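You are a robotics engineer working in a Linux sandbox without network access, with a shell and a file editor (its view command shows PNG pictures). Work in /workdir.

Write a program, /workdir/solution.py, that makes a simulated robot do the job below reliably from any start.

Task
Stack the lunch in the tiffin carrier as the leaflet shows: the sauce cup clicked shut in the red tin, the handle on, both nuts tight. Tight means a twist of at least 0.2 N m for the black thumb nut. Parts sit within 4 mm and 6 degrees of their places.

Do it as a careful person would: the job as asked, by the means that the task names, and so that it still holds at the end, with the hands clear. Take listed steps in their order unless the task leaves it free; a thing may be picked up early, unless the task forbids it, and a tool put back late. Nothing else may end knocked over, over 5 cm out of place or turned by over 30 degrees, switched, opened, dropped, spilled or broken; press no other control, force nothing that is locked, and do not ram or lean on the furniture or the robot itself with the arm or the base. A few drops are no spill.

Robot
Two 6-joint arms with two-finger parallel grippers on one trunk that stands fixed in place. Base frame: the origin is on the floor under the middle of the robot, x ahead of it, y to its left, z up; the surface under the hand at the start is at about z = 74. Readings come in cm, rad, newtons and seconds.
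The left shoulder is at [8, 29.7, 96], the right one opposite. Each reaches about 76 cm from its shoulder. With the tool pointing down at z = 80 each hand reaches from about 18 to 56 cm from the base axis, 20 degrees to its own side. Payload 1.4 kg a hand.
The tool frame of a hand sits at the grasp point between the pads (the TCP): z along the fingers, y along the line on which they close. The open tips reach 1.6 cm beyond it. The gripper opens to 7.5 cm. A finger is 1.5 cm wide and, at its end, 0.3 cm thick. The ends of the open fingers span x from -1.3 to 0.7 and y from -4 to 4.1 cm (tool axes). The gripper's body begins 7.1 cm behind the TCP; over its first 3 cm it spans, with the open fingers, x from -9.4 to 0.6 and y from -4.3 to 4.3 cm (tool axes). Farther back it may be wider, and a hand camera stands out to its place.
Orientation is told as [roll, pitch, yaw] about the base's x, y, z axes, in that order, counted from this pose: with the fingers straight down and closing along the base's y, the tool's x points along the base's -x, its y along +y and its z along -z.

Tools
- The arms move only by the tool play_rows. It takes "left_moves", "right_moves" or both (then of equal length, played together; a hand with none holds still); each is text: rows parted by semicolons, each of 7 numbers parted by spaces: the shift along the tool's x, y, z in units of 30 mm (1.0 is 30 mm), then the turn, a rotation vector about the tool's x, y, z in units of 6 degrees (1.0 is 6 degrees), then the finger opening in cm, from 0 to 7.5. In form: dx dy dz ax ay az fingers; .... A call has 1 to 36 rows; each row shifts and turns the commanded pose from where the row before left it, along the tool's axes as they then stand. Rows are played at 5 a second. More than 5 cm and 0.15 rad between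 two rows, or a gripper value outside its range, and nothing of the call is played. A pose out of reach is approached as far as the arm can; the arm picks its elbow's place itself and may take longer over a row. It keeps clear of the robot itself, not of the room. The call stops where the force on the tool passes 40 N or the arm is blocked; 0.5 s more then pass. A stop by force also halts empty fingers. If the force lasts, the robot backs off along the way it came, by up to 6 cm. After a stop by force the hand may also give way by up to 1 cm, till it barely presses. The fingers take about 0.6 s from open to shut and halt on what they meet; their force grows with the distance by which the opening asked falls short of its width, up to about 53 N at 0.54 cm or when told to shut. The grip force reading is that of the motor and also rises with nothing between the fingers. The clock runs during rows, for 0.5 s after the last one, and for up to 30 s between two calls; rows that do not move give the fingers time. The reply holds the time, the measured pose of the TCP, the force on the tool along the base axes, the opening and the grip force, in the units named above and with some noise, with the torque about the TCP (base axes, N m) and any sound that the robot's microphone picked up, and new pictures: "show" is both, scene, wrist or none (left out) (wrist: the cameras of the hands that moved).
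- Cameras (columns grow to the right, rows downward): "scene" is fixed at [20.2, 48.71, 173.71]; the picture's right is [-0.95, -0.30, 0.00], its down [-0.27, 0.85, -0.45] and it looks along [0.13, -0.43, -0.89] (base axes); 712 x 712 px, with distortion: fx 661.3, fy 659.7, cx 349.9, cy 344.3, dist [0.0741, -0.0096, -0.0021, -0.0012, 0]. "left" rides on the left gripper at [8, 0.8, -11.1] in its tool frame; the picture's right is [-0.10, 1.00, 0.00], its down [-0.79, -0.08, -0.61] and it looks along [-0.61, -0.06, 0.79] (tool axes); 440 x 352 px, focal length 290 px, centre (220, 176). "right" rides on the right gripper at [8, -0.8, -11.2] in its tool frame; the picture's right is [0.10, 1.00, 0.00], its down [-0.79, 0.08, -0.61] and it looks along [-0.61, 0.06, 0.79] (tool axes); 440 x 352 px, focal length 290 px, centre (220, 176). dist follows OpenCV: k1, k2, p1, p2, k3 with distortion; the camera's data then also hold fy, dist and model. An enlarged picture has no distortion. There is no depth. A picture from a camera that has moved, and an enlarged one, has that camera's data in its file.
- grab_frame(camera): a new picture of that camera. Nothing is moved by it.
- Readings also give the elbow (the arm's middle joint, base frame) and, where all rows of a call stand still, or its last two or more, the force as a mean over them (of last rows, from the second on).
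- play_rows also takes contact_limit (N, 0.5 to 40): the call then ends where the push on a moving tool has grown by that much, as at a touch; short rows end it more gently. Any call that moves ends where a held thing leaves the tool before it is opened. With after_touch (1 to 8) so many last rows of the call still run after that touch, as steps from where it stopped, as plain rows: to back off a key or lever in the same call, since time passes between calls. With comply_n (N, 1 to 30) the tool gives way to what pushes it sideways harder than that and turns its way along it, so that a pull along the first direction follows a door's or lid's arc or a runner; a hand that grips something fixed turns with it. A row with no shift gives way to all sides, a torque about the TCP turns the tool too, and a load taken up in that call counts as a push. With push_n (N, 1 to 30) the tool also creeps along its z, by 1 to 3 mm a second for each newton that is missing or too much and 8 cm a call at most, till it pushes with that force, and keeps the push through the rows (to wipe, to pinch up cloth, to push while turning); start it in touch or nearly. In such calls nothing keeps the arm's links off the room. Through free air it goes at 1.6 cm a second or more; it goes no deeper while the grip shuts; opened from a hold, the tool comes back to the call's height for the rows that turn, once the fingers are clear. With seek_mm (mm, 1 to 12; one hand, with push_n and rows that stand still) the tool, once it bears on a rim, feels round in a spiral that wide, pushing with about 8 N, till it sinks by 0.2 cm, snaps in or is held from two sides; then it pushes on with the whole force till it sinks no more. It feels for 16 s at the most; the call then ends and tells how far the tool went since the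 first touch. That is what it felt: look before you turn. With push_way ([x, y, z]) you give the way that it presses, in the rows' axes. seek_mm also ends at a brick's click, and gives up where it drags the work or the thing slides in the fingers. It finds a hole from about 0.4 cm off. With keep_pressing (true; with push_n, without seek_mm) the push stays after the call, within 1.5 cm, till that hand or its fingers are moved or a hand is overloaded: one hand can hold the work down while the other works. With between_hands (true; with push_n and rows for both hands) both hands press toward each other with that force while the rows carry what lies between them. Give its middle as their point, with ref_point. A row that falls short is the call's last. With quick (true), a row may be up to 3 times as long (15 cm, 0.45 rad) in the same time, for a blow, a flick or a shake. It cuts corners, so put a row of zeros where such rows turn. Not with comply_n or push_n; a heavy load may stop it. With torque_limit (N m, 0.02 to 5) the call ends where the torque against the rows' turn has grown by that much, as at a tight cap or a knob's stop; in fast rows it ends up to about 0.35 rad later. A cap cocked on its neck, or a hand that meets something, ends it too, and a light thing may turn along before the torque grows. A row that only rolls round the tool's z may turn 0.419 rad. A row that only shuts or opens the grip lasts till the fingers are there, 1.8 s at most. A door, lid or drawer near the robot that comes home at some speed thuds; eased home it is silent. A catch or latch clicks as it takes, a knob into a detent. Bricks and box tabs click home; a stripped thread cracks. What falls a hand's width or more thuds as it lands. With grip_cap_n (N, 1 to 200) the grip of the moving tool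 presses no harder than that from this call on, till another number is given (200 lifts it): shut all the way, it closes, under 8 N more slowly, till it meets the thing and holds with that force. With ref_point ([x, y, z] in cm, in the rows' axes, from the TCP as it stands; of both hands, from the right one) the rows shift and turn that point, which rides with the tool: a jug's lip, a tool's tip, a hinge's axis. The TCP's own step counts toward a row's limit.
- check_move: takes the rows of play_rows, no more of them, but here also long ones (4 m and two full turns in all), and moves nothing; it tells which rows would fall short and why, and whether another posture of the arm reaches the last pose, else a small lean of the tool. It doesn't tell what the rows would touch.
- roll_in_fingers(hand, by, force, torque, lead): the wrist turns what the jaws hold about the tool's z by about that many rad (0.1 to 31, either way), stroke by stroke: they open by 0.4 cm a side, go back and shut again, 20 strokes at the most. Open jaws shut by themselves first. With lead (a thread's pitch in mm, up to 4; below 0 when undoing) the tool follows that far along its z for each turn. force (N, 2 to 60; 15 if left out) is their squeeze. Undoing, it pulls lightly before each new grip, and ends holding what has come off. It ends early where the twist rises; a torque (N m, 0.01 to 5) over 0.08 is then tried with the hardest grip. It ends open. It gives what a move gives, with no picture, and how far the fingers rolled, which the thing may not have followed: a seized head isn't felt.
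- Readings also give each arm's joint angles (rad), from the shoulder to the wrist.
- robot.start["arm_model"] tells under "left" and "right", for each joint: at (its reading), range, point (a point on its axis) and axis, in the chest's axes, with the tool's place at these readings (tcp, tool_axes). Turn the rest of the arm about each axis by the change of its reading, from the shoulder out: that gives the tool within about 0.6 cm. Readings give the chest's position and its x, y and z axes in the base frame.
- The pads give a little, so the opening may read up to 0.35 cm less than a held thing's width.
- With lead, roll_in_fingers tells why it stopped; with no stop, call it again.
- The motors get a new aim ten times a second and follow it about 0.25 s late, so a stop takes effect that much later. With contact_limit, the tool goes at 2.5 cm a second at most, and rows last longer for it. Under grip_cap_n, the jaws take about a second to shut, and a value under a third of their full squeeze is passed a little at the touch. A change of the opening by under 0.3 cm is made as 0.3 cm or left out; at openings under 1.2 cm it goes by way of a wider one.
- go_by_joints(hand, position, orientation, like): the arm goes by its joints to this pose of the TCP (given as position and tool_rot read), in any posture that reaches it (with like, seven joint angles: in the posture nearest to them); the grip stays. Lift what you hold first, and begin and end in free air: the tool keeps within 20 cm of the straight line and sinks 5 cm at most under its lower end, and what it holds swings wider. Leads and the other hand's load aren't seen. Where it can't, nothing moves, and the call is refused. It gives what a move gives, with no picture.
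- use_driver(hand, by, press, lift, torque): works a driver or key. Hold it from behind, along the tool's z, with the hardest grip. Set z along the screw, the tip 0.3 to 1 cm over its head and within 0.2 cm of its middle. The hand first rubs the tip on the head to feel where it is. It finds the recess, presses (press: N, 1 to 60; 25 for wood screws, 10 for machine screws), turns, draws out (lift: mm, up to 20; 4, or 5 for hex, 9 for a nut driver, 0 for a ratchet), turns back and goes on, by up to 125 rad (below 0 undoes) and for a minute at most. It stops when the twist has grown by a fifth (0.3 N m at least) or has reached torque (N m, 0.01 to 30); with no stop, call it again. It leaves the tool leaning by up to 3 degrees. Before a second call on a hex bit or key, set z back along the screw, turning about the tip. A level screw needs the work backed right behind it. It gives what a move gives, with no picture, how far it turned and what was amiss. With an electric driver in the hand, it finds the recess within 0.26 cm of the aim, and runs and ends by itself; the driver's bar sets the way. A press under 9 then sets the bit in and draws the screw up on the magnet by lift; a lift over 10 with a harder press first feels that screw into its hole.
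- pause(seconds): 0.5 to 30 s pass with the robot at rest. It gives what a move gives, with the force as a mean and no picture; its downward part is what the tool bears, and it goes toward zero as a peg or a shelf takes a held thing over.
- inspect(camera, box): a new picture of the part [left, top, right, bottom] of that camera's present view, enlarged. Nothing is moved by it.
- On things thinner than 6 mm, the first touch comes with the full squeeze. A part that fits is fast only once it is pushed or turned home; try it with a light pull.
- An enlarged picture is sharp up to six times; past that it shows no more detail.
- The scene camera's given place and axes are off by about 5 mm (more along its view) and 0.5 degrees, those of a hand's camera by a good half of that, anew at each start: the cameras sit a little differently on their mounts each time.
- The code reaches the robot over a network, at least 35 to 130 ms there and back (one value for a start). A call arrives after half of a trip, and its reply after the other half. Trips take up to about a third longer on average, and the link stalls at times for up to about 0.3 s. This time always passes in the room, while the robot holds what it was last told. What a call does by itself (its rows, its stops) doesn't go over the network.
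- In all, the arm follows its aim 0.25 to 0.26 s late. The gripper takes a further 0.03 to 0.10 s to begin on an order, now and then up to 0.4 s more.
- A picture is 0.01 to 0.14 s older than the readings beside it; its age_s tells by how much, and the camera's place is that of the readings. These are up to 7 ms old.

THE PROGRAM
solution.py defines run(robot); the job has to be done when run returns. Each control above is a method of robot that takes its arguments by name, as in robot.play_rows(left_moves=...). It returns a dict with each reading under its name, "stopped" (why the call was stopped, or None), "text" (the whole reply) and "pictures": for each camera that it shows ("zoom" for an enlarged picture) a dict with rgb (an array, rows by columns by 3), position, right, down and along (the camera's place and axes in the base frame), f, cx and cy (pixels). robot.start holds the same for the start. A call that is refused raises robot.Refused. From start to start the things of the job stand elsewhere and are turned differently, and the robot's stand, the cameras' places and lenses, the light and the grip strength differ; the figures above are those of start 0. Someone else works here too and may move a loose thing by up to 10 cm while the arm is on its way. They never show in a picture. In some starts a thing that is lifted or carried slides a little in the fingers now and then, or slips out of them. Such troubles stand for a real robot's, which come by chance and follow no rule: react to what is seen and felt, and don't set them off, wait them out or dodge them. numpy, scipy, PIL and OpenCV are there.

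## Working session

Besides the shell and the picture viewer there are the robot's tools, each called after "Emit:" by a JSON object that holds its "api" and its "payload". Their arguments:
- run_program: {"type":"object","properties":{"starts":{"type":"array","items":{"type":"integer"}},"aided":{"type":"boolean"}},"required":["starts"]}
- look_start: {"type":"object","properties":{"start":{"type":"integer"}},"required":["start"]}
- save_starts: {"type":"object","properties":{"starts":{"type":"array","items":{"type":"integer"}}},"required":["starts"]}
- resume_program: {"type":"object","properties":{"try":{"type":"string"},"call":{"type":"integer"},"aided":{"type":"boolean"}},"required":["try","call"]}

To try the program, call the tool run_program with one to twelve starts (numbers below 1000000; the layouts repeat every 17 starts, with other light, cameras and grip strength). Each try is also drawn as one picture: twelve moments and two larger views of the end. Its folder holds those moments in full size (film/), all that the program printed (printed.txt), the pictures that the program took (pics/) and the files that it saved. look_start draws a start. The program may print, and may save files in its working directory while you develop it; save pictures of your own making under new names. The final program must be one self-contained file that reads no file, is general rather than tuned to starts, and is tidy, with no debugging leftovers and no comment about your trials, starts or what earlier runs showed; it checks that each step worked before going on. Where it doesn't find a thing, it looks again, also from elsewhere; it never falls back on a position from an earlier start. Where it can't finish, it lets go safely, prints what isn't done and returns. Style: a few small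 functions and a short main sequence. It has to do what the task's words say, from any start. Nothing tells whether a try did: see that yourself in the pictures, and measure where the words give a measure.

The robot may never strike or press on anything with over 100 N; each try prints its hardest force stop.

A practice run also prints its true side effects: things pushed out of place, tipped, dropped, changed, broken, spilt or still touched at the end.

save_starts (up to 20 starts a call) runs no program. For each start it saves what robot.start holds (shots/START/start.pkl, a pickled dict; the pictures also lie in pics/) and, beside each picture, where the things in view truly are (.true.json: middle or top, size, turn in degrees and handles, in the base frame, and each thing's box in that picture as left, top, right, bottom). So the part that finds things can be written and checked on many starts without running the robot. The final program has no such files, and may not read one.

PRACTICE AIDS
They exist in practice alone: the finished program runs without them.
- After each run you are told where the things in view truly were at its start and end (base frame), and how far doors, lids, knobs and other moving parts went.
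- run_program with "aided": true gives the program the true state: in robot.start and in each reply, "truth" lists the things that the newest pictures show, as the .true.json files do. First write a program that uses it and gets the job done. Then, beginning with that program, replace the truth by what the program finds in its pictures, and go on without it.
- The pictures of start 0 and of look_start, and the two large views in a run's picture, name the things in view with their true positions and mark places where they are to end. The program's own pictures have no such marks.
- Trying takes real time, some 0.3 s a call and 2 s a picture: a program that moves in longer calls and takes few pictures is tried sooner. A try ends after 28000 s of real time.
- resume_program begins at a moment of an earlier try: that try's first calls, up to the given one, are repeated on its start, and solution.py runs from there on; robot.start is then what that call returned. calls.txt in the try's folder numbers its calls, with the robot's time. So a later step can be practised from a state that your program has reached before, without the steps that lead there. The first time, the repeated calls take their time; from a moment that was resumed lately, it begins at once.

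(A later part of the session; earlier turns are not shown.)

```bash
cd /workdir && cat src/p5_arm.py src/p8_skills.py
```

```text
# ---------------------------------------------------------------- an arm

PLAY = np.array([0.12, 0.08, 0.08, 0.12, 0.12, 0.12]) * DEG
PLAY_TRAVEL = np.array([0.005, 0.15, 0.15, 0.1, 0.05, 0.05])
FRICTION = np.array([0.04, 0.18, 0.08, 0.4, 0.4, 0.4]) * DEG
OPEN = 7.5
ROW_UNITS = np.array([3, 3, 3, 6 * DEG, 6 * DEG, 6 * DEG])
POLAR_SCALE = np.array([1, 40, 1, 22, 22, 22])


def shortened(chain, clear):
    """The chain with its corners cut as far as the legs stay clear."""
    points, short = [p for a, b in zip(chain, chain[1:]) for p in np.linspace(a, b, 3)[1:]], chain[:1]
    while points:
        far = next(i for i in reversed(range(len(points))) if i == 0 or clear(short[-1], points[i]))
        short, points = short + [points[far]], points[far + 1:]
    return short


def connect(start, goal, low, high, clear):
    """A chain of clear legs from start to goal within the bounds, or None. A tree of ways is grown from each end."""
    if clear(start, goal):
        return [start, goal]
    length = lambda a, b: np.linalg.norm((a - b) * POLAR_SCALE)
    trees = [[start]], [[goal]]
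    for turn in range(1500):
        mine, theirs, target = trees[turn % 2], trees[1 - turn % 2], RANDOM.uniform(low, high)
        way = min(mine, key=lambda way: length(way[-1], target))
        step = way[-1] + (target - way[-1]) * min(1, RANDOM.uniform(3, 12) / length(way[-1], target))
        if clear(way[-1], step):
            mine.append(way + [step])
            other = min(theirs, key=lambda way: length(way[-1], step))
            if clear(step, other[-1]):
                chain = (mine[-1] + other[::-1])[::-1 if turn % 2 else 1]
                return shortened(shortened(chain[::-1], clear)[::-1], clear)
    return None


class Arm:
    """Moves one arm. Poses are true ones: the readings are corrected by the errors that the filter has learnt."""

    def __init__(self, world, side):
        self.world, self.robot, self.errors, self.side = world, world.robot, world.errors, side
        self.origin = pose(np.add(self.robot.start['chest position'], (6, 30 if side == 'left' else -30, 0)))
        sigmas = dict(base=[0.4, 0.4, 0.6, 0.008, 0.008, 0.008], offsets=[1.5 * DEG] * 6, sag=[0.4 * DEG] * 3,
                      play=PLAY, hand=[0.12] * 3, camera=[0.3] * 3 + [0.005] * 3)
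        self.groups = [(side, name) for name in sigmas]
        for name, sigma in sigmas.items():
            self.errors.renew((side, name), np.array(sigma))
        self.q, self.opening, self.mount, self.drag = None, OPEN, None, np.zeros(6)
        self.planned, self.tried = [], []
        self.read(self.robot.start)
        self.lens = self.view(self.robot.start['pictures'][side])

    def read(self, reply):
        R = Rotation.from_euler('xyz', reply[self.side + '_tool_rot'])
        self.reading = pose(reply[self.side + '_position'], R.as_rotvec()) @ DOWN
        q = joints(inv(self.origin) @ self.reading)
        if self.q is not None:
            self.errors.renew((self.side, 'play'), PLAY, np.exp(-np.abs(q - self.q) / PLAY_TRAVEL))
        self.q, self.width = q, reply[self.side + '_grip_width']
        self.world.clicked |= 'snap' in reply['text']
        return reply

    def base(self):
        return self.origin @ pose(*self.errors[self.side, 'base'].reshape(2, 3))

    def joint_errors(self, q):
        upper, fore, hand = np.sin([q[1], q[1] + q[2] - BEND, q[1] + q[2] + q[3]])
        sag = self.errors[self.side, 'sag'] * [upper + 0.7 * fore + 0.2 * hand, fore + 0.3 * hand, hand]
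        return self.errors[self.side, 'offsets'] + self.errors[self.side, 'play'] + np.r_[0, sag, 0, 0]

    def frames(self, q):
        """The true poses of upper arm, forearm, wrist and tool at the joint readings q."""
        *limbs, tool = self.base() @ np.array(links(q + self.joint_errors(q)))
        return *limbs, tool @ pose(self.errors[self.side, 'hand'])

    def tool(self):
        return self.frames(self.q)[3]

    def eye(self):
        return self.tool() @ self.mount @ pose(*self.errors[self.side, 'camera'].reshape(2, 3))

    def solve(self, T):
        """The joint readings at which the tool truly has the pose T."""
        q = joints(inv(self.base()) @ T @ pose(-self.errors[self.side, 'hand']))
        return q - self.joint_errors(q)

    def parts(self, q=None, width=None):
        """The arm's solids with their poses, the hand's body first."""
        q, width = self.q if q is None else q, self.width if width is None else width
        *limbs, tool = self.frames(q)
        fingers = [(finger, tool @ pose((0, s * width / 2, 0))) for s, finger in zip((-1, 1), FINGERS)]
        return [(part, tool) for part in (*HAND, CAMERA)] + fingers + list(zip(ARM, limbs))

    def cargo(self):
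        """The hull of what the hand holds, with its pose in the tool's frame."""
        return [(Block(SHAPES[name].points, step=9), inv(self.tool()) @ self.world.pose(name)) for name in self.world.load(self)]

    def view(self, picture):
        axes = Rotation.from_matrix(np.c_[picture['right'], picture['down'], picture['along']])
        self.mount = inv(self.reading) @ pose(picture['position'], axes.as_rotvec())
        return View(picture)

    def picture(self, points=None):
        """A new picture, enlarged on the points if they fill only a small part of it."""
        if points is not None:
            size = self.lens.size
            u = self.lens.project(apply(inv(self.eye()), points)).clip(0, size)
            half = size * np.clip(((np.ptp(u, axis=0) / 2 + 10) / size).max(), 0.11, 0.5)
            middle = np.clip((u.min(0) + u.max(0)) / 2, half, size - half)
            if half[0] < 0.4 * size[0]:
                corners = np.r_[middle - half, middle + half].round().astype(int).tolist()
                return self.view(self.robot.inspect(camera=self.side, box=corners)['pictures']['zoom'])
        return self.view(self.robot.grab_frame(camera=self.side)['pictures'][self.side])

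    def play(self, poses, rest=1, **options):
        """Passes through the poses, a row each, and rests for some rows. Tells whether a limit among the options stopped it.

        Each joint is aimed ahead by what its friction drags it back.
        """
        path, before, stations, rows = [self.q, *map(self.solve, poses)], self.drag, [self.reading], []
        for a, b in zip(path, path[1:]):
            self.drag = self.drag + (FRICTION * np.sign(b - a) - self.drag) * (1 - np.exp(-np.abs(b - a) / (0.15 * DEG)))
            stations.append(self.origin @ links(b + self.drag - before)[3])
        for step in [twist(inv(A) @ B) for A, B in zip(stations, stations[1:])] + [np.zeros(6)] * rest:
            count = int(max(np.linalg.norm(step[:3]) / 4.5, np.linalg.norm(step[3:]) / 0.145)) + 1
            rows += [' '.join(f'{v:.4f}' for v in (*step / ROW_UNITS / count, self.opening))] * count
        for i in range(0, len(rows), 36):
            stop = self.read(self.robot.play_rows(**{self.side + '_moves': ';'.join(rows[i:i + 36])}, **options))['stopped']
            if stop and not {'contact_limit', 'torque_limit', 'push_n'} & set(options):
                raise Trouble(stop)
            if stop:
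                return True
        return False

    def move(self, T, step=1.5, **options):
        """Moves the tool in a straight line."""
        start = self.tool()
        shift, turn = T[:3, 3] - start[:3, 3], twist(inv(start) @ T)[3:]
        count = int(max(np.linalg.norm(shift) / step, np.linalg.norm(turn) / 0.08)) + 1
        return self.play([pose(shift * t) @ start @ pose(turn=turn * t) for t in np.arange(1, count + 1) / count], **options)

    def settle(self, T, within=0.04):
        """Moves to T and works off what friction leaves of the way."""
        for _ in range(4):
            distance, angle = gap(self.tool(), T)
            if distance + 7 * angle > 2 * within:
                self.move(T)

    def fingers(self, opening, **options):
        self.opening = opening
        self.play([], rest=5, **options)

    def distance(self, X):
        return np.linalg.norm(np.asarray(X)[..., :2] - self.origin[:2, 3], axis=-1)

    def polar(self, T):
        """A tool pose as radius, heading, height, yaw from the heading, tilt and lean."""
        x, y, z = T[:3, 3] - self.origin[:3, 3]
        lean, pitch, yaw = Rotation.from_matrix((T @ DOWN)[:3, :3]).as_euler('xyz')
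        return np.array([np.hypot(x, y), np.arctan2(y, x), z, wrap(yaw - np.arctan2(y, x)), -pitch, lean])

    def from_polar(self, radius, heading, z, yaw, tilt, lean):
        place = apply(self.origin, (radius * np.cos(heading), radius * np.sin(heading), z))
        return tool_pose(place, heading + yaw, tilt, lean)

    def route(self, T):
        """Poses a row apart on a free way to T, or None. What the hand holds stays level on it."""
        clearance, load = self.world.obstacles(self), self.cargo()
        start, goal = self.polar(self.tool()), self.polar(T)
        ends = [(E[:3, 3], clearance(self.solve(E), self.width, load)) for E in (self.tool(), T)]
        if ends[1][1] < 0:
            return None

        def free(point):
            P = self.from_polar(*point)
            needed = min([2.5] + [room - 0.3 + 0.15 * np.linalg.norm(P[:3, 3] - place) for place, room in ends])
            q = self.solve(P)
            return joint_room(q) > min(0, joint_room(self.q) - 0.02) and clearance(q, self.width, load) > needed

        def leg(a, b):
            d = b - a
            count = int(max(np.linalg.norm(d * POLAR_SCALE) / 2, 12.5 * (abs(d[1] + d[3]) + abs(d[4:]).sum()))) + 2
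            return [a + d * t for t in 0.5 - 0.5 * np.cos(np.linspace(0, np.pi, count + 1)[1:])]

        low = np.minimum(start, goal) - (12, 0.3, 0, 0.6, 0, 0)
        high = np.maximum(start, goal) + (4, 0.3, 14, 0.6, 0 if load else 0.5, 0)
        low[0] = max(low[0], 17)
        chain = connect(start, goal, low, high, lambda a, b: all(map(free, leg(a, b)[::-4])) and all(map(free, leg(a, b))))
        return chain and [self.from_polar(*point) for a, b in zip(chain, chain[1:]) for point in leg(a, b)]

    def travel(self, T):
        """Goes to T on a free way. Tells whether there was one."""
        poses = self.route(T)
        if poses:
            self.play(poses)
        return bool(poses)

    def withdraw(self, least=0):
        """Rises straight up until the hand and its load are clear of all things."""
        clearance, load, now = self.world.obstacles(self, [self.world.other(self).side]), self.cargo(), self.tool()
        for rise in range(least, 20):
            q = self.solve(raised(now, rise))
            if clearance(q, self.width, load) > 1.8 or joint_room(q) < min(0.02, joint_room(self.q)):
                break
        if rise:
            self.move(raised(now, rise), 0.8)


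# ---------------------------------------------------------------- handling

TOUCH, TIGHT = 12, 0.4


def holds(arm, name):
    return GRIPS[name].width * 0.8 - 0.12 < arm.width < GRIPS[name].width + 0.35


def spread_fingers(arm):
    """Opens the empty hand wide where there is room, so that its camera has a free view."""
    if arm.opening < OPEN and arm.world.obstacles(arm)(arm.q, OPEN) > 0.8:
        arm.fingers(OPEN)


def approach(arm, name, G, opening):
    """Brings the open fingers down to the pose G on a thing, which the hand's camera measures on the way."""
    world, planned, company = arm.world, arm.world.pose(name), stack(arm.world) * (name in stack(arm.world))
    arm.tried.append(planned @ G)
    arm.fingers(opening)
    go(arm, raised(planned @ G, lift_of(name)))
    for height in (lift_of(name), lift_of(name) - 1.7):
        arm.settle(raised(world.pose(name) @ G, height), 0.15)
        world.errors.loosen('frame' if company else name, RESTING / 2)
        if not borne_out(world.look(arm, [name], company).values()) or gap(world.pose(name), planned)[0] > 1.5:
            raise Trouble(f'the {name} is not where it was')
    arm.settle(raised(world.pose(name) @ G, height), 0.08)
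    if arm.move(world.pose(name) @ G, 0.5, contact_limit=TOUCH):
        raise Trouble(f'the fingers met something at the {name}')
    arm.settle(world.pose(name) @ G, 0.06)


def grip(arm, name):
    arm.fingers(0, grip_cap_n=GRIPS[name].force)
    if not holds(arm, name):
        raise Trouble(f'the fingers missed the {name}')


def take(arm, name, G):
    """Grips a thing with the tool at G on it."""
    world = arm.world
    approach(arm, name, G, GRIPS[name].opening)
    grip(arm, name)
    if name == 'frame' or name not in stack(world):
        world.homes[name] = world.pose(name)
    world.put(name, world.pose(name), HELD, arm.side)


def sight(world, name, eyes, marks=()):
    """Measures a part, and with marks the stack too. If the part is not where it was, it is sought a little farther off.

    Gives what measure gives for the part, and whether the stack was seen.
    """
    for slack in (CREPT, SLID):
        world.errors.loosen(name, slack)
        looks = [world.look(eye, [name, *marks], stack(world) if marks else ()) for eye in eyes]
        verdicts = [look[name] for look in looks if look[name] is not None]
        if any(verdicts) or not verdicts:
            break
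    return max(verdicts, default=None), borne_out(look[thing] for look in looks for thing in look if thing != name)


def check_hold(arm, name):
    if not holds(arm, name) or sight(arm.world, name, [arm])[0] is False:
        raise Trouble(f'the {name} has slipped')


def pick_up(arm, name, G):
    take(arm, name, G)
    arm.withdraw(3)
    check_hold(arm, name)


def tool_for(arm, name, T):
    """The tool pose that gives the held thing the pose T."""
    return T @ inv(arm.world.pose(name)) @ arm.tool()


def lower(arm, name, T, heights):
    """Lowers the held thing through these heights over the pose T, until it touches."""
    any(arm.move(tool_for(arm, name, raised(T, height)), 0.4, contact_limit=TOUCH) for height in heights)


def let_go(arm, name, T, carrier=None):
    """Opens the fingers on a thing that now rests at T, and rises from it."""
    arm.fingers(GRIPS[name].opening)
    arm.world.put(name, T, SEATED if carrier else RESTING, carrier)
    arm.withdraw(int(lift_of(name)))
    spread_fingers(arm)


def set_down(arm, name, spot):
    """Puts the held thing down on a free spot."""
    go(arm, tool_for(arm, name, raised(spot, 4)))
    arm.world.errors.loosen(name, HELD)
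    sight(arm.world, name, [arm])
    arm.settle(tool_for(arm, name, raised(spot, 2)), 0.15)
    lower(arm, name, spot, (0.6, 0.2, 0))
    let_go(arm, name, spot)


def within_reach(world, name):
    """How a part can be carried to its seat. If no arm reaches both, it is first handed on by way of free spots."""
    for _ in range(4):
        park_both(world)
        carry = carry_to_seat(world, name, world.pose(name))
        if carry.arm:
            return carry
        spot, carry = relay(world, name)
        pick_up(carry.arm, name, carry.grasp)
        set_down(carry.arm, name, spot @ carry.turn)
    raise Trouble(f'the {name} is out of reach')


def stack(world):
    """The frame and what is on it."""
    return [name for name in world.things if 'frame' in world.groups(name)]


def post_watcher(carry, name, elsewhere=False):
    """Brings the other arm's camera to where it sees the part come down on its seat, out of the carrying arm's way."""
    arm, world, seat = carry.arm, carry.arm.world, SEATS[name]
    watcher, kept = world.other(arm), (arm.q, arm.width, world.things[name])
    way = [seat_pose(world, name, height) @ carry.turn for height in spread(seat.height, seat.stations[0], 4)]
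    spread_fingers(watcher)
    arm.planned = [part for T in (*way, raised(world.pose(name), 3)) for part in arm.parts(arm.solve(T @ carry.grasp))]
    station = seat_pose(world, name, seat.stations[1]) @ carry.turn
    arm.q, arm.width, world.things[name] = arm.solve(station @ carry.grasp), GRIPS[name].width, (None, station)
    views = good_views(watcher, [name, *seat.marks], elsewhere)
    arm.q, arm.width, world.things[name] = kept
    try:
        go_to_first(watcher, views)
    finally:
        arm.planned = []


def observe(arm, name):
    return sight(arm.world, name, (arm, arm.world.other(arm)), SEATS[name].marks)


def miss(world, name, T):
    """How far a part's two ends are from those of the pose T: sideways, and in height."""
    ends = np.array([(x, 0, 3) for x in (-1, 1)]) * (min(SHAPES[name].radius, ROD), 0, SHAPES[name].period > 0)
    off = apply(world.pose(name), ends) - apply(T, ends)
    return np.linalg.norm(off[:, :2], axis=1).max(), np.abs(off[:, 2]).max()


def line_up(carry, name, height, within):
    """Steers the held part to a height over its seat. Where one line of view leaves doubt, the watcher takes another."""
    arm, world = carry.arm, carry.arm.world
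    goal = lambda: seat_pose(world, name, height) @ carry.turn
    for attempt in range(10):
        arm.settle(tool_for(arm, name, goal()), 0.7 * within)
        seen = observe(arm, name)
        if not holds(arm, name) or seen[0] is False:
            raise Trouble(f'the {name} has slipped')
        if not all(seen) or world.doubt(name, SEATS[name].base) > within + 0.015 * (attempt + 1):
            post_watcher(carry, name, elsewhere=True)
            seen = observe(arm, name)
        aside, above = miss(world, name, goal())
        if all(seen) and aside < within + 0.005 * attempt and above < within + 0.1:
            return
    raise Trouble(f'the {name} could not be lined up')


def confirm(arm, name, test):
    """Measures a part and the stack afresh until the test holds, if need be from other sides. Tells whether it held."""
    for attempt in range(3):
        if attempt:
            watch(arm.world.other(arm), [name], elsewhere=True)
        arm.world.errors.loosen(name, HELD / 2)
        arm.world.errors.loosen('frame', RESTING / (2 if attempt else 4))
        if all(observe(arm, name)) and test():
            return True
    return False


def descend(carry, name, heights, within):
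    """Lowers the held part through these heights over its seat, and checks that it got there."""
    arm, world = carry.arm, carry.arm.world
    lower(arm, name, seat_pose(world, name, 0) @ carry.turn, heights)
    if not confirm(arm, name, lambda: max(miss(world, name, seat_pose(world, name, heights[-1]) @ carry.turn)) < within):
        raise Trouble(f'the {name} was caught on its way down')
```

```bash
cd /workdir && cat src/p9_job.py dev/dbg.py
```

```text
# ---------------------------------------------------------------- the steps of the job

def move_frame(world, name):
    """Draws the frame by one rod to where the hands reach its top."""
    park_both(world)
    start = world.pose(name)
    for goal in stands(world):
        carry = best_carry(world, name, start, goal, lift_of(name))
        if carry.arm:
            break
    else:
        raise Trouble('the frame is out of reach')
    arm, goal = carry.arm, goal @ carry.turn
    take(arm, name, carry.grasp)
    shift, turn = goal[:3, 3] - start[:3, 3], wrap(yaw_of(goal) - yaw_of(start))
    way = [pose(shift * t) @ start @ level(0, 0, 0, turn * t) @ carry.grasp
           for t in np.linspace(0, 1, 2 + int(np.linalg.norm(shift) + 14 * abs(turn)))]
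    arm.move(raised(way[0], 1.2), 0.5)
    arm.play([raised(T, 1.2) for T in way])
    arm.move(way[-1], 0.4)
    let_go(arm, name, goal)
    world.errors.loosen(name, 2 * RESTING)
    watch(arm, [name])
    if not borne_out(world.look(arm, stack(world)).values()):
        find(world, name, goal[:3, 3], 10)
    if gap(world.pose(name), goal)[0] > 2.5:
        raise Trouble('the frame did not come along')


def seated(world, name):
    """Whether a part sits in its place, as far as it has been measured."""
    T, seat = world.pose(name), seat_pose(world, name)
    aside = min(miss(world, name, seat @ turn)[0] for turn in alike(name))
    return aside < 0.4 and -0.9 < T[2, 3] - seat[2, 3] < 0.25 and T[2, 2] > np.cos(5.5 * DEG)


def seat_part(world, name):
    """Takes a part, lines it up over its seat and lets it down there."""
    carry, seat = within_reach(world, name), SEATS[name]
    arm, (high, low) = carry.arm, seat.stations
    post_watcher(carry, name)
    world.errors.loosen('frame', RESTING / 2)
    seen = world.look(world.other(arm), stack(world)).values()
    if False in seen and not borne_out(seen):
        raise Trouble('the frame is not where it was')
    world.look(world.other(arm), seat.marks, stack(world))
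    pick_up(arm, name, carry.grasp)
    go(arm, tool_for(arm, name, seat_pose(world, name, high) @ carry.turn))
    world.errors.loosen(name, HELD)
    line_up(carry, name, high, 0.25)
    line_up(carry, name, low, 0.06)
    if seat.base == 'frame':
        descend(carry, name, low - np.array([0.5, 1.1, 1.9]), 0.7)
        low -= 1.9
    descend(carry, name, [*spread(low, seat.height + 0.6, 4)[1:], *seat.height + np.array([0.2, 0, 0])], 0.4)
    let_go(arm, name, seat_pose(world, name) @ carry.turn, 'frame')
    if not confirm(arm, name, lambda: seated(world, name)):
        raise Trouble(f'the {name} does not sit right')
    T = world.pose(name)
    world.put(name, level(*T[:2, 3], seat_pose(world, name)[2, 3], yaw_of(T)), SEATED, 'frame')


def press_cap(world):
    """Presses the cap home with the shut fingers, harder each time until it snaps."""
    _, arm, G, _ = best_carry(world, 'cap', world.pose('cap'), world.pose('cap'), lift_of('cap'))
    if not arm:
        raise Trouble('the cap is out of reach')
    park(world.other(arm))
    G = pose((0, 0, SHAPES['cap'].height + 0.6) - apply(G, (0, 0, 1.6))) @ G
    approach(arm, 'cap', G, GRIPS['cap'].opening)
    arm.fingers(0, grip_cap_n=200)
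    over = arm.tool()
    for force in (12, 20, 30):
        if not world.clicked:
            arm.play([], rest=15, push_n=force, push_way=(-over[2, :3]).round(3).tolist())
    if not world.clicked:
        arm.move(raised(over, -3), 0.1, contact_limit=35)
    arm.settle(raised(over, 5), 0.3)
    spread_fingers(arm)
    if not world.clicked:
        raise Trouble('the cap did not click shut')


def install(world, name):
    if name not in stack(world) or not seated(world, name):
        seat_part(world, name)
    if name == 'cap' and not world.clicked:
        press_cap(world)


def turn_nut(arm, nut, grasps):
    """Makes one stroke, goes back with open fingers and measures the nut again. Tells whether the twist stopped it."""
    world = arm.world
    upright = lambda: level(*world.pose(nut)[:3, 3], yaw_of(world.pose('frame')))
    arm.settle(upright() @ grasps[0], 0.06)
    grip(arm, nut)
    forth = [raised(upright() @ G, -0.002 * i) for i, G in enumerate(grasps)]
    stopped = arm.play(forth[1:], torque_limit=TIGHT)
    arm.fingers(NUT_GRIP.opening)
    arm.play(forth[np.argmin([gap(arm.tool(), T)[1] for T in forth])::-1])
    world.errors.loosen(nut, CREPT)
    for slack in (RESTING / 4, RESTING):
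        world.errors.loosen('frame', slack)
        if borne_out(world.look(arm, [nut, 'handle'], stack(world)).values()):
            return stopped
    raise Trouble(f'the {nut} is not where it was')


def tighten(world, nut, other):
    """Screws a nut down until the twist has stopped two strokes in a row. The other hand holds the other nut meanwhile."""
    for name in (nut, other):
        install(world, name)
        world.put(name, level(*world.pose(name)[:3, 3], yaw_of(world.pose('frame'))), SEATED, 'frame')
    park_both(world)
    arm, grasps, hold = plan_turning(world, nut, other)
    approach(world.other(arm), other, hold, NUT_GRIP.opening)
    grip(world.other(arm), other)
    approach(arm, nut, grasps[0], NUT_GRIP.opening)
    tight = any(turn_nut(arm, nut, grasps) and turn_nut(arm, nut, grasps) for _ in range(700 // len(grasps)))
    free_hands(world)
    if not tight or world.pose(nut)[2, 3] > seat_pose(world, nut, NUT_DOWN + 0.3)[2, 3]:
        raise Trouble(f'the {nut} did not come down tight')


# ---------------------------------------------------------------- when a step goes wrong

def free_hands(world):
    """Puts back what the hands hold and parks them."""
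    for arm in world.arms.values():
        if arm.opening == 0 and not world.load(arm):
            arm.fingers(min(arm.width + 1.2, OPEN))
    for arm in world.arms.values():
        for name in world.load(arm):
            if arm.width > 0.12 and name != 'frame':
                arm.withdraw()
                set_down(arm, name, world.homes[name])
            else:
                T = world.pose(name)
                let_go(arm, name, T if over_seat(world, name) else level(*T[:2, 3], world.floor(name, T[:3, 3]), yaw_of(T)))
        arm.withdraw()
        spread_fingers(arm)
    park_both(world)


def over_seat(world, name):
    return name in SEATS and np.linalg.norm((world.pose(name) - seat_pose(world, name))[:2, 3]) < 2


def find_stack(world):
    """Measures the frame and what is on it anew, ever farther from where it was."""
    world.errors.cov *= 2
    place = world.pose('frame')[:3, 3]
    arm = nearest_arm(world, place)
    for slack in (2, 6, 12):
        watch(arm, ['frame'], elsewhere=slack > 2)
        world.errors.loosen('frame', slack * RESTING * (1, 1, 0, 0, 0, 1))
        if borne_out(world.look(arm, stack(world)).values()):
            return
    if set(stack(world)) & set(SEATS):
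        raise Trouble('the carrier is not to be seen')
    find(world, 'frame', place, 12)


def find_part(world, name):
    """Looks for a part on its seat if it was last there, else on the table around."""
    last, seen = world.pose(name), False
    if over_seat(world, name):
        arm = nearest_arm(world, last[:3, 3])
        world.put(name, level(*seat_pose(world, name)[:3, 3], yaw_of(last)), HELD * (1, 1, 2, 0.7, 0.7, 1), 'frame')
        for attempt in range(3):
            watch(arm, [name], elsewhere=attempt > 0)
            seen = sight(world, name, [arm], SEATS[name].marks)[0] or seen
    if not seen:
        find(world, name, last[:3, 3], 12)


def persist(world, step, *names):
    """Does a step; after a trouble it frees the hands, looks again and repeats it. Tells whether it came off."""
    for arm in world.arms.values():
        arm.tried = []
    for attempt in range(6):
        try:
            if attempt:
                free_hands(world)
            if attempt and names:
                find_stack(world)
                for name in sorted(set(names) & set(SEATS)):
                    find_part(world, name)
            step(world, *names)
            return True
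        except (Trouble, world.robot.Refused) as trouble:
            print(f'Trouble: {trouble}')
    return False


STEPS = [(survey,), (move_frame, 'frame'), *((install, name) for name in SEATS), (tighten, *NUTS), (tighten, *NUTS[::-1])]


def run(robot):
    world = World(robot)
    undone = list(itertools.dropwhile(lambda step: persist(world, *step), STEPS))
    persist(world, free_hands)
    for step, *names in undone:
        print('Not done:', step.__name__, *names[:1])


import pickle, time, base64, zlib, traceback
FITS = []; _state = dict(n=0, call=0); _logf = []
def log(*a): _logf.append(f"{_state['call']:4d} " + ' '.join(str(x) for x in a))
np.set_printoptions(precision=2, suppress=True, linewidth=200)
_view0 = Arm.view
def _view(self, picture):
    v = _view0(self, picture); v.picture = picture; _state['n'] += 1; v.n = _state['n']; v.side = self.side; return v
Arm.view = _view
_fit0 = View.fit
def _fit(self, shape, T, S):
    r = _fit0(self, shape, T, S); self.last = r
    if r[3] > 0.14: FITS.append(dict(n=self.n, call=_state['call'], side=self.side, pic=self.picture, name=self.name, T=T, S=S, r=r, bodies=self.tags, world=self.eye @ T @ pose(r[0][:3], r[0][3:]), mode=_state.get('mode')))
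    return r
View.fit = _fit
_ALL = [*FINGERS, *HAND, CAMERA, *ARM, *SHAPES.values()]
_aim0 = World.aim
def _aim(self, view, arm, name):
    _aim0(self, view, arm, name); view.name = name; view.eye = arm.eye()
    view.tags = [([i for i, b in enumerate(_ALL) if b is body][0], T.astype(np.float32)) for body, T in view.bodies]
World.aim = _aim
_meas0 = World.measure
def _meas(self, view, arm, name):
    _state['mode'] = 'measure'; r = _meas0(self, view, arm, name); _state['mode'] = 'search'
    if r is not None: FITS[-1]['ok'] = r; log(f'    see {arm.side[0]}#{view.n} {name} {r} hits {view.last[2]:.2f} share {view.last[3]:.2f} x {view.last[0][:3]} {np.degrees(view.last[0][3:]).round(1)}')
    return r
World.measure = _meas
_move0 = Arm.move
def _move(self, T, *a, **k):
    s = self.tool(); r = _move0(self, T, *a, **k); e = self.tool()
    log(f'   move {self.side[0]} by {T[:3,3]-s[:3,3]} err {e[:3,3]-T[:3,3]} {np.degrees(twist(inv(T)@e)[3:]).round(1)} F {self.robot.last.get(self.side+"_wrist_force")} w {self.width}'); return r
Arm.move = _move
def _fmt(a):
    if isinstance(a, (str, int, bool)) or a is None: return str(a)
    if isinstance(a, (float, np.floating)): return f'{a:.3f}'
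    if isinstance(a, np.bool_): return str(a)
    if isinstance(a, Arm): return a.side
    if isinstance(a, Carry): return f'Carry({a.cost:.1f} {a.arm and a.arm.side} tilt {np.degrees(np.arccos(-a.grasp[2,2])) if a.arm else 0:.0f})'
    if isinstance(a, np.ndarray) and a.shape == (4, 4): return f'{a[:3,3]}/{np.degrees(yaw_of(a)):.0f}'
    if isinstance(a, np.ndarray): return str(a)
    if isinstance(a, (tuple, list)) and len(a) < 5: return '(' + ','.join(map(_fmt, a)) + ')'
    return '.'
_miss0 = miss
def _trace(name, before=False):
    f = globals().get(name)
    if not f: return
    def g(*a, **k):
        args = ' '.join(x for x in map(_fmt, a) if x != '.')
        if before: log(f'> {name} {args}')
        try: r = f(*a, **k)
        except Trouble as e:
            if not getattr(e, 'told', 0): log(f'TROUBLE in {name}: {e}'); e.told = 1; _state.get('world') and checkpoint(_state['world'], 'trouble%d' % _state['call'])
            raise
        if not before: log(f'  {name} {args} -> {_fmt(r)}')
        return r
    g.__name__ = name; globals()[name] = g
for _n in 'approach check_hold let_go move_frame set_down within_reach post_watcher line_up descend find seat_part press_cap tighten free_hands find_stack find_part confirm go grip'.split(): _trace(_n, True)
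for _n in 'miss sight carry_to_seat relay watch turn_nut'.split(): _trace(_n)
_doubt0 = World.doubt
def _doubt(self, a, b):
    r = _doubt0(self, a, b); log(f'  doubt {r:.3f}'); return r
World.doubt = _doubt
def dump():
    open('log.txt', 'w').write('\n'.join(_logf) + '\n'); pickle.dump(FITS, open('fits.pkl', 'wb'))
def checkpoint(w, tag):
    arms = {s: {k: v for k, v in a.__dict__.items() if k not in ('world', 'robot', 'errors', 'lens')} for s, a in w.arms.items()}
    lens = {s: dict(f=a.lens.f, cx=a.lens.centre[0] + .5, cy=a.lens.centre[1] + .5) for s, a in w.arms.items()}
    extra = {k: v for k, v in w.__dict__.items() if k not in ('robot', 'errors', 'arms')}
    pickle.dump(dict(call=_state['call'], errors=w.errors.__dict__, arms=arms, lens=lens, extra=extra), open(f'cp_{tag}.pkl', 'wb')); log('CHECKPOINT', tag)
def restore(robot, d):
    w = World.__new__(World); w.robot = robot; w.errors = Filter(); w.errors.__dict__.update(d['errors']); w.__dict__.update(d['extra']); w.arms = {}
    for s, x in d['arms'].items():
        a = w.arms[s] = Arm.__new__(Arm); a.__dict__.update(x); a.world, a.robot, a.errors = w, robot, w.errors
        a.lens = View(dict(rgb=np.ones((352, 440, 3), np.uint8), **d['lens'][s]))
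    _state['call'] = d['call']; _state['world'] = w
    return w
class Spy:
    def __init__(s, robot): s.robot = robot; s.start = robot.start; s.Refused = robot.Refused
    def __getattr__(s, k):
        f = getattr(s.robot, k)
        def g(**a):
            r = f(**a); _state['call'] += 1
            snd = r.get('sound') or [l for l in r['text'].split('\n') if 'sound' in l.lower() or 'heard' in l.lower()]
            if r.get('stopped') or snd: log('  !!', k, r.get('stopped'), snd)
            if 'out of reach' in r['text']: log('  !! SHORT', [l[-110:] for l in r['text'].split('\n') if 'out of reach' in l])
            if 'torque_limit' in a: log('  turn', r['right_torque' if 'right_moves' in a else 'left_torque'], r['right_wrist_force' if 'right_moves' in a else 'left_wrist_force'], 'other', r['left_wrist_force' if 'right_moves' in a else 'right_wrist_force'])
            s.last = r
            return r
        return g
def tell(spy, *names):
    r = spy.grab_frame(camera='scene')
    log('TRUTH', [(t['name'], t['centre'], t['foot_top_z'], t['yaw'], t.get('tilt')) for t in r.get('truth') or [] if any(n in t['name'] for n in names)])
def guarded(f):
    t = time.process_time()
    try: f()
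    except Trouble as e: print('TROUBLE', e)
    except Exception: print(traceback.format_exc()[-700:])
    finally:
        dump(); print('cpu', round(time.process_time() - t), 'calls', _state['call'])
_route0 = Arm.route
def _route(self, T):
    self.last_goal = T; r = _route0(self, T)
    if not r: log(f'  no route {self.side} {self.polar(self.tool())} -> {self.polar(T)}')
    return r
Arm.route = _route

_seated0 = seated
def seated(w, n):
    global miss
    m = miss; miss = _miss0; r = _seated0(w, n); miss = m
    log('  seated', n, r, (inv(seat_pose(w, n)) @ w.pose(n))[:3, 3], 'tilt %.1f' % np.degrees(np.arccos(min(1, w.pose(n)[2, 2])))); return r
_plan0 = plan_turning
def plan_turning(w, n, o):
    r = _plan0(w, n, o); log('  turning', r[0].side, len(r[1]), 'hold tilt %.0f' % np.degrees(np.arccos(-r[2][2, 2]))); return r
STEPS = [(globals()[s[0].__name__], *s[1:]) for s in STEPS]
_persist0 = persist
def persist(w, step, *names):
    _state['world'] = w; i = [k for k, s in enumerate(STEPS) if s == (step, *names)]
    if i: checkpoint(w, 'step%d' % i[0])
    if step is move_frame: log('SURVEY', {n: _fmt(w.pose(n)) for n in w.things})
    return _persist0(w, step, *names)
_run0 = run
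def run(robot, first=0):
    global World
    spy = Spy(robot)
    if 'CP' in globals():
        w = restore(spy, CP); first = FIRST
        for a in w.arms.values(): a.read(robot.start if 'left_position' in robot.start else robot.pause(seconds=0.5))
    else: w = World(spy)
    def go():
        undone = list(itertools.dropwhile(lambda step: persist(w, *step), STEPS[first:])); persist(w, free_hands)
        print('UNDONE' if undone else 'ALL DONE', [(s[0].__name__, *s[1:]) for s in undone][:1])
    guarded(go)
```

```bash
cd /workdir && cat src/p1_geom.py src/p4_world.py src/p6_look.py
```

```text
"""Stacks the lunch in the tiffin carrier. Lengths are in cm, angles in rad, forces in N.

Wire models of the things are fitted to the hand cameras' pictures. A Kalman filter folds the fits
into one estimate of where the things are and how far the arms' readings are off.
"""
import itertools
from collections import namedtuple

import cv2
import numpy as np
from scipy.spatial import ConvexHull
from scipy.spatial.transform import Rotation

TABLE = 74.0
TRAY_FLOOR, TRAY_HALF = 0.4, 14.5
ROD, ROD_TOP = 7.0, 19.2
TRAYS = ('grey tray', 'brown tray')
RODS = ('first rod', 'second rod')
NUTS = ('first nut', 'second nut')
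DEG = np.pi / 180

Grip = namedtuple('Grip', 'width opening tips force')
Seat = namedtuple('Seat', 'base height stations marks')


class Trouble(Exception):
    """A step did not work."""


# ---------------------------------------------------------------- poses and kinematics

def pose(place=(0, 0, 0), turn=(0, 0, 0)):
    T = np.eye(4)
    T[:3, :3], T[:3, 3] = cv2.Rodrigues(np.array(turn, float))[0], place
    return T


def inv(T):
    return np.linalg.inv(T)


def twist(T):
    return np.r_[T[:3, 3], Rotation.from_matrix(T[:3, :3]).as_rotvec()]


def apply(T, X):
    return np.asarray(X, float) @ T[:3, :3].T + T[:3, 3]


def wrap(angle):
    return (angle + np.pi) % (2 * np.pi) - np.pi


def level(x, y, z, yaw=0.0):
    return pose((x, y, z), (0, 0, yaw))


def yaw_of(T):
    return np.arctan2(T[1, 0], T[0, 0])


def raised(T, height):
    return pose((0, 0, height)) @ T


def gap(A, B):
    """The distance and the angle between two poses."""
    d = twist(inv(A) @ B)
    return np.linalg.norm(d[:3]), np.linalg.norm(d[3:])


DOWN = pose(turn=(0, np.pi, 0))


def tool_pose(place, yaw=0.0, tilt=0.0, lean=0.0):
    """Fingers down; a tilt above 0 points them away from the camera's side."""
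    return level(*place, yaw) @ pose(turn=(0, -tilt, 0)) @ pose(turn=(lean, 0, 0)) @ DOWN


UPPER_ARM, FOREARM, BEND = 26.4, np.hypot(6, 24.5), np.arctan2(6, 24.5)
TOOL = pose((4.4, 0, 16.63))
LIMITS = np.array([[-1.9, 1.9], [-1.53, 2.06], [BEND, 3.05], [-1.53, 1.53], [-1.53, 1.53], [-2.06, 2.06]])


def links(q):
    """The poses of upper arm, forearm, wrist and tool in the arm's own base frame."""
    upper = level(0, 0, 0, q[0]) @ pose((2, 0, 0), (0, q[1], 0))
    fore = upper @ pose((0, 0, UPPER_ARM), (0, q[2], 0))
    wrist = fore @ pose((-6, 0, 24.5), (0, q[3], 0))
    return upper, fore, wrist, wrist @ pose((0, 0, 7.4), (q[4], 0, 0)) @ level(0, 0, 0, q[5]) @ TOOL


def joints(T):
    """The joint angles for a tool pose in the arm's own base frame; out of reach, the elbow is straight."""
    x, y, z = apply(T, -TOOL[:3, 3])
    heading = np.arctan2(y, x)
    R = level(0, 0, 0, -heading)[:3, :3] @ T[:3, :3]
    pitch = np.arctan2(R[0, 2], R[2, 2]) % (2 * np.pi)
    out, up = np.hypot(x, y) - 2 - 7.4 * np.sin(pitch), z - 7.4 * np.cos(pitch)
    elbow = np.arccos(np.clip((out ** 2 + up ** 2 - UPPER_ARM ** 2 - FOREARM ** 2) / (2 * UPPER_ARM * FOREARM), -1, 1))
    shoulder = np.arctan2(out, up) - np.arctan2(FOREARM * np.sin(elbow), UPPER_ARM + FOREARM * np.cos(elbow))
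    return np.array([heading, shoulder, elbow + BEND, pitch - shoulder - elbow - BEND,
                     -np.arcsin(np.clip(R[1, 2], -1, 1)), np.arctan2(R[1, 0], R[1, 1])])


def joint_room(q):
    """How far the joints are from their limits; a nearly straight elbow counts as a limit."""
    return np.min(np.minimum(q - LIMITS[:, 0], LIMITS[:, 1] - q) - [0, 0, 0.2, 0, 0, 0])


# ---------------------------------------------------------------- what is known about the scene

RESTING = np.array([0.3, 0.3, 0.02, 0.002, 0.002, 0.04])
FOUND = np.array([0.6, 0.6, 0.05, 0.002, 0.002, 0.08])
ASKEW = np.array([0.6, 0.6, 0.5, 0.07, 0.07, 0.08])
HELD = np.array([0.25, 0.25, 0.2, 0.03, 0.03, 0.04])
CREPT = np.array([0.02, 0.02, 0.08, 0.003, 0.003, 0.003])
SLID = np.array([0.3, 0.3, 0.6, 0.05, 0.05, 0.08])
SEATED = np.array([0.1, 0.1, 0.05, 0.004, 0.004, 0.012])
RIGID = np.array([0.01, 0.01, 0.01, 0.001, 0.001, 0.001])


def borne_out(verdicts):
    """Whether some things were seen where they should be, and no more were missed than seen."""
    verdicts = list(verdicts)
    return verdicts.count(True) >= max(verdicts.count(False), 1)


class Filter:
    """A Gaussian estimate of named groups of small errors."""

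    def __init__(self):
        self.mean, self.cov, self.groups = np.zeros(0), np.zeros((0, 0)), {}

    def __getitem__(self, name):
        return self.mean[self.groups[name]]

    def renew(self, name, sigma, kept=0.0):
        """Forgets a group, all but the kept share of it."""
        if name not in self.groups:
            self.groups[name] = len(self.mean) + np.arange(len(sigma))
            self.mean, self.cov = np.pad(self.mean, (0, len(sigma))), np.pad(self.cov, (0, len(sigma)))
        i, scale = self.groups[name], np.ones(len(self.mean))
        scale[i] = kept
        self.mean *= scale
        self.cov *= np.outer(scale, scale)
        self.loosen(name, sigma * np.sqrt(1 - np.square(kept)))

    def loosen(self, name, sigma):
        self.cov[self.groups[name], self.groups[name]] += np.square(sigma)

    def jacobian(self, predict, names):
        """The pose that predict gives, and how it twists with the errors of the named groups."""
        T, J = predict(), np.zeros((6, len(self.mean)))
        for i in np.concatenate([self.groups[name] for name in set(names)]):
            self.mean[i] += 1e-5
            D = inv(T) @ predict()
            self.mean[i] -= 1e-5
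            J[:, i] = np.r_[D[:3, 3], D[2, 1], D[0, 2], D[1, 0]] / 1e-5
        return T, J

    def update(self, J, before, x, after):
        """Takes in that a twist with the covariance before was fitted as x, with the covariance after."""
        gain = self.cov @ J.T @ np.linalg.inv(before)
        self.mean += gain @ x
        self.cov += gain @ (after - before) @ gain.T
        self.cov = (self.cov + self.cov.T) / 2


class World:
    """The arms and the things. A thing rests on the table, or rides on an arm or on another thing."""

    def __init__(self, robot):
        self.robot, self.errors, self.things, self.homes, self.clicked = robot, Filter(), {}, {}, False
        self.arms = {side: Arm(self, side) for side in ('left', 'right')}

    def pose(self, name):
        if name in self.arms:
            return self.arms[name].tool()
        carrier, T = self.things[name]
        T = T @ pose(*self.errors[name].reshape(2, 3))
        return self.pose(carrier) @ T if carrier else T

    def groups(self, name):
        """The groups of errors that a pose depends on."""
        if name in self.arms:
            return self.arms[name].groups
        return [name] + self.groups(self.things[name][0]) if name else []

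    def put(self, name, T, sigma, carrier=None):
        self.things[name] = carrier, inv(self.pose(carrier)) @ T if carrier else T
        self.errors.renew(name, sigma)

    def load(self, arm):
        return [name for name, (carrier, _) in self.things.items() if carrier == arm.side]

    def off_trays(self, X):
        """How far each point lies outside the trays; inside one, it is below 0."""
        return np.min([np.abs(apply(inv(self.pose(tray)), X)[..., :2]).max(-1) for tray in TRAYS], 0) - TRAY_HALF

    def floor(self, name, place):
        """The height at which a thing rests at a place."""
        off = set(TRAYS) <= set(self.things) and self.off_trays(place) > 0
        return TABLE if off or name in ('frame', *TRAYS) else TABLE + TRAY_FLOOR

    def bodies(self, without=()):
        """The shapes of the things and the parts of the arms, with their poses."""
        bodies = [(SHAPES[name], self.pose(name)) for name in self.things if name not in (*without, *RODS)]
        return bodies + [part for side, arm in self.arms.items() if side not in without for part in arm.parts()]

    def expect(self, arm, name):
        """A thing's pose as the arm's camera should see it, the Jacobian, and the covariance."""
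        T, J = self.errors.jacobian(lambda: inv(arm.eye()) @ self.pose(name), arm.groups + self.groups(name))
        S = J @ self.errors.cov @ J.T + np.diag(SHAPES[name].error * np.array([0.7] * 3 + [0.1] * 3)) ** 2
        ray = inv(T)[:3, 3] * SHAPES[name].error / SHAPES[name].radius
        S[:3, :3] += np.outer(ray, ray)
        return T, J, S

    def doubt(self, name, base):
        """How unsure the place of a thing's rim is, sideways, as seen from another thing."""
        _, J = self.errors.jacobian(lambda: inv(self.pose(base)) @ self.pose(name), self.groups(base) + self.groups(name))
        lever = ROD * (SHAPES[name].period > 0)
        return np.sqrt(np.diag(J @ self.errors.cov @ J.T) @ [1, 1, 0, 0, 0, lever ** 2])

    def aim(self, view, arm, name):
        """Tells the view what may hide the thing."""
        back, itself = inv(arm.eye()), 'frame' if name in RODS else name
        view.bodies = [(body, back @ T) for body, T in self.bodies([itself]) if body is not CAMERA]

    def measure(self, view, arm, name):
        """Fits a thing near its expected pose. Gives True if it is there, False if not, None if it is out of sight."""
        self.aim(view, arm, name)
        T, J, S = self.expect(arm, name)
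        x, covariance, hits, share = view.fit(SHAPES[name], T, S)
        vague = np.trace(S[:3, :3]) > 1
        if share < (0.5 if vague else 0.15 if name == 'frame' else 0.25):
            return None
        good = bool(hits > (0.7 if vague else SHAPES[name].share) and x @ np.linalg.solve(S, x) < 30)
        if good:
            self.errors.update(J, S, x, covariance)
        return good

    def sightings(self, view, arm, name, centre, reach, sigma):
        """Where a thing may rest within reach of the centre, as (share of its edges found, pose), the best first."""
        shape, fits = SHAPES[name], []
        self.aim(view, arm, name)
        for T in view.candidates(shape, inv(arm.eye()) @ level(*centre[:2], self.floor(name, centre)), reach)[:6]:
            T = arm.eye() @ T
            self.put(name, level(*T[:2, 3], self.floor(name, T[:3, 3]), yaw_of(T)), sigma)
            T, J, S = self.expect(arm, name)
            x, _, hits, share = view.fit(shape, T, S)
            moved = (self.errors.cov @ J.T @ np.linalg.solve(S, x))[self.errors.groups[name]]
            place = self.pose(name) @ pose(moved[:3], moved[3:])
            del self.things[name]
            taken = any(gap(self.pose(other), place)[0] < 2 for other in self.things if SHAPES[other] is shape)
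            if share > 0.5 and not taken and view.paint_score(shape, T @ pose(x[:3], x[3:]))[0] > 0.5:
                fits.append((hits, place))
        return sorted(fits, key=lambda fit: -fit[0])

    def search(self, view, arm, name, centre, reach, sigma):
        """Looks for a thing within reach of the centre, and takes it in if an enlarged picture bears it out."""
        for hits, T in self.sightings(view, arm, name, centre, reach, sigma)[:3]:
            if hits > 0.5:
                close = arm.picture(apply(T, SHAPES[name].points))
                for hits, T in self.sightings(close, arm, name, T[:3, 3], 0.6, sigma):
                    self.put(name, T, sigma)
                    if hits > 0.7 and self.measure(close, arm, name):
                        return True
                    del self.things[name]
        return False

    def look(self, arm, names, more=()):
        """Measures things in a picture enlarged on the names, and some more. Gives what measure gives, by name."""
        view = arm.picture(np.vstack([apply(self.pose(name), SHAPES[name].points) for name in names]))

        def rank(name):
            self.aim(view, arm, name)
            return -view.points(SHAPES[name], inv(arm.eye()) @ self.pose(name))[-1] * SHAPES[name].size, name
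        return {name: self.measure(view, arm, name) for name in sorted({*names, *more}, key=rank)}

    def obstacles(self, arm, without=()):
        """A function that tells how clear of all else the arm is with its load. The leaflet stands behind the trays."""
        other = self.other(arm)
        cloud = np.vstack([apply(T, body.points) for body, T in self.bodies([*without, *self.load(arm), *self.arms])]
                          + [np.empty((0, 3))])
        robot = np.vstack([apply(T, body.points) for body, T in other.parts() + other.planned])
        robot = robot[:0] if other.side in without else robot
        behind = max([apply(self.pose(tray), SHAPES[tray].points)[:, 0].max() + 8 for tray in TRAYS if tray in self.things]
                     + [60])

        def clearance(q, width, load=()):
            parts = arm.parts(q, width)
            parts += [(body, parts[0][1] @ T) for body, T in load]
            least = 6.0
            for body, T in parts:
                corners = apply(T, body.points)
                low, high = corners.min(0), corners.max(0)
                least = min(least, low[2] - TABLE, behind - high[0], (corners[:, ::2] - PLATFORM).max(1).min())
                if body not in ARM:
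                    least = min(least, np.maximum(arm.distance(corners) - PEDESTAL[0], corners[:, 2] - PEDESTAL[1]).min())
                for X, margin in ((cloud, 0), (robot, 2.5)):
                    X = X[((X > low - least - margin) & (X < high + least + margin)).all(1)]
                    if len(X):
                        least = min(least, body.heights(apply(inv(T), X)).max(1).min() - margin)
            return least
        return clearance

    def other(self, arm):
        return self.arms['left' if arm.side == 'right' else 'right']



# ---------------------------------------------------------------- looking


def park(arm):
    """Takes the hand up and out to its own side. Tells whether it got there."""
    T = arm.from_polar(23, 0.9 * np.sign(arm.origin[1, 3]), 6, 0, 5 * DEG, 0)
    return gap(arm.tool(), T)[0] < 3 or arm.travel(T)


def park_both(world):
    """Parks the arms, first the one that is not hemmed in by the other."""
    for arm in 2 * list(world.arms.values()):
        park(arm)


def go(arm, T):
    """Travels to T; if need be, the other arm makes way, unless it grips something."""
    other = arm.world.other(arm)
    if not (arm.travel(T) or (other.opening == 0 or park(other)) and (arm.travel(T) or arm.travel(T))):
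        raise Trouble(f'the {arm.side} arm finds no free way')


def view_poses(arm, centre, distances, slopes, sights, rolls=(0,)):
    """Tool poses in reach from which the camera sees the centre, as (pose, camera place, distance, slope).

    The sight is the angle between the line of view and the tool's z; from 34 degrees on the view runs between the fingers.
    """
    swings = arm.polar(pose(centre))[1] + np.radians(np.arange(-90, 91, 15))
    for distance, slope, yaw in itertools.product(distances, np.radians(slopes), swings):
        ray = level(*centre, yaw) @ pose(turn=(0, slope, 0)) @ pose((-distance, 0, 0))
        eye = ray[:3, 3]
        for sight, roll in itertools.product(np.radians(sights), np.radians(rolls)) if eye[0] > 8 else ():
            T = ray @ pose(turn=(roll, 0, 0)) @ tool_pose((0, 0, 0), 0, np.pi / 2 - sight) @ pose(-arm.mount[:3, 3])
            if arm.distance(T[:3, 3]) > 17 and joint_room(arm.solve(T)) > 0.05:
                yield T, eye, distance, slope


def go_to_first(arm, poses):
    """Travels to the first of the poses to which there is a free way. Tells whether there was one."""
    clearance, load = arm.world.obstacles(arm), arm.cargo()
    free = (T for T in poses if joint_room(arm.solve(T)) > 0.04 and clearance(arm.solve(T), arm.width, load) > 1.5)
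    return any(map(arm.travel, itertools.islice(free, 6)))


def good_views(arm, names, elsewhere=False):
    """Tool poses from which the arm's camera sees the things, the best first."""
    world = arm.world
    centre = np.mean([apply(world.pose(name), SHAPES[name].middle) for name in names], 0)
    bodies = {name: world.bodies([name, arm.side, 'frame']) for name in names}
    now = centre - arm.eye()[:3, 3]

    def worth(T, eye, distance, slope):
        q, seen = arm.solve(T), []
        fingers = [part for part in arm.parts(q) if part[0] in FINGERS]
        for name, others in bodies.items():
            shape, P = SHAPES[name], world.pose(name)
            X, *_, weight = shape.sample(shape.edges, apply(inv(P), eye), 0.8)
            X = apply(P, X)
            shown = arm.lens.inside(arm.lens.project(apply(inv(T @ arm.mount), X))) & in_sight(X, others + fingers, eye)
            seen.append(min(shown @ weight ** 2 / (weight @ weight), 0.8))
        alike = (centre - eye) @ now / distance / np.linalg.norm(now)
        ease = distance / 100 + 0.25 * abs(slope - 42 * DEG) + 0.02 * abs(q[4:]).sum()
        return (seen[0] + 2 * np.mean(seen)) / 2 - ease - elsewhere * np.exp(6 * (alike - 1))

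    options = view_poses(arm, centre, (27, 33, 39, 45, 51), (25, 35, 45, 55, 65), (20, 30), (-60, -30, 0, 30, 60))
    return [view[0] for view in sorted(options, key=lambda view: -worth(*view))]


def watch(arm, names, elsewhere=False):
    return go_to_first(arm, good_views(arm, names, elsewhere))


def overlook(arm, centre):
    """Brings the arm's camera high over a place, with the fingers above the height of the rods."""
    options = view_poses(arm, np.r_[centre[:2], TABLE + 2], (36, 40, 44, 48), (45, 52, 60, 68, 76), [19])
    options = [view for view in options if view[0][2, 3] > TABLE + ROD_TOP + 5 and view[0][0, 3] < 46]
    options.sort(key=lambda view: view[2] / 20 + abs(view[3] - 58 * DEG) + 0.3 * abs(arm.solve(view[0])[4:]).sum())
    return go_to_first(arm, [view[0] for view in options])


def nearest_arm(world, place):
    return min(world.arms.values(), key=lambda arm: arm.distance(place))


def find(world, name, centre, reach):
    """Finds a thing near the centre: from where the camera is, then from other places, farther around and lying askew."""
    lost = {thing: world.things[thing] for thing in world.things if name in world.groups(thing)}
    world.things = {thing: entry for thing, entry in world.things.items() if thing not in lost}
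    arm = nearest_arm(world, centre)
    try:
        for attempt in range(12):
            if attempt:
                angle = 2.4 * attempt
                aim = centre[:2] + (attempt > 1) * min(4 + 1.5 * attempt, 18) * np.array([np.cos(angle), np.sin(angle)])
                arm = nearest_arm(world, aim)
                park(world.other(arm))
                if not overlook(arm, aim):
                    continue
            view = arm.picture()
            for known in list(world.things):
                world.measure(view, arm, known)
            sigmas = (FOUND, ASKEW) if attempt and name in world.homes else (FOUND,)
            if any(world.search(view, arm, name, centre, reach + 10 * (attempt > 5), sigma) for sigma in sigmas):
                return
    finally:
        world.things = {**lost, **world.things}
    raise Trouble(f'the {name} is not to be seen')


def survey(world):
    """Finds the fingers in their cameras, then all things.

    Each arm begins ahead of itself; a tin leads to its tray, and the tray to the rest.
    """
    place = lambda name: world.pose(name)[:3, 3]
    world.things.clear()
    park_both(world)
    for arm in world.arms.values():
        world.look(arm, [arm.side])
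    for side, tin, tray, others in (('right', 'red tin', 'brown tray', ('lid', 'handle')),
                                    ('left', 'yellow tin', 'grey tray', ('green tin', 'cap', 'cup', *NUTS))):
        ahead = apply(world.arms[side].origin, (34, -10, 0))
        park(world.other(world.arms[side]))
        overlook(world.arms[side], ahead)
        world.look(world.arms[side], [side])
        find(world, tin, ahead, 25)
        find(world, tray, place(tin), 15)
        for name in others:
            find(world, name, place(tray), 15)
    find(world, 'frame', (place('grey tray') + place('brown tray')) / 2, 15)
    for rod, x in zip(RODS, (ROD, -ROD)):
        world.put(rod, world.pose('frame') @ pose((x, 0, ROD_TOP)), RIGID, 'frame')
```

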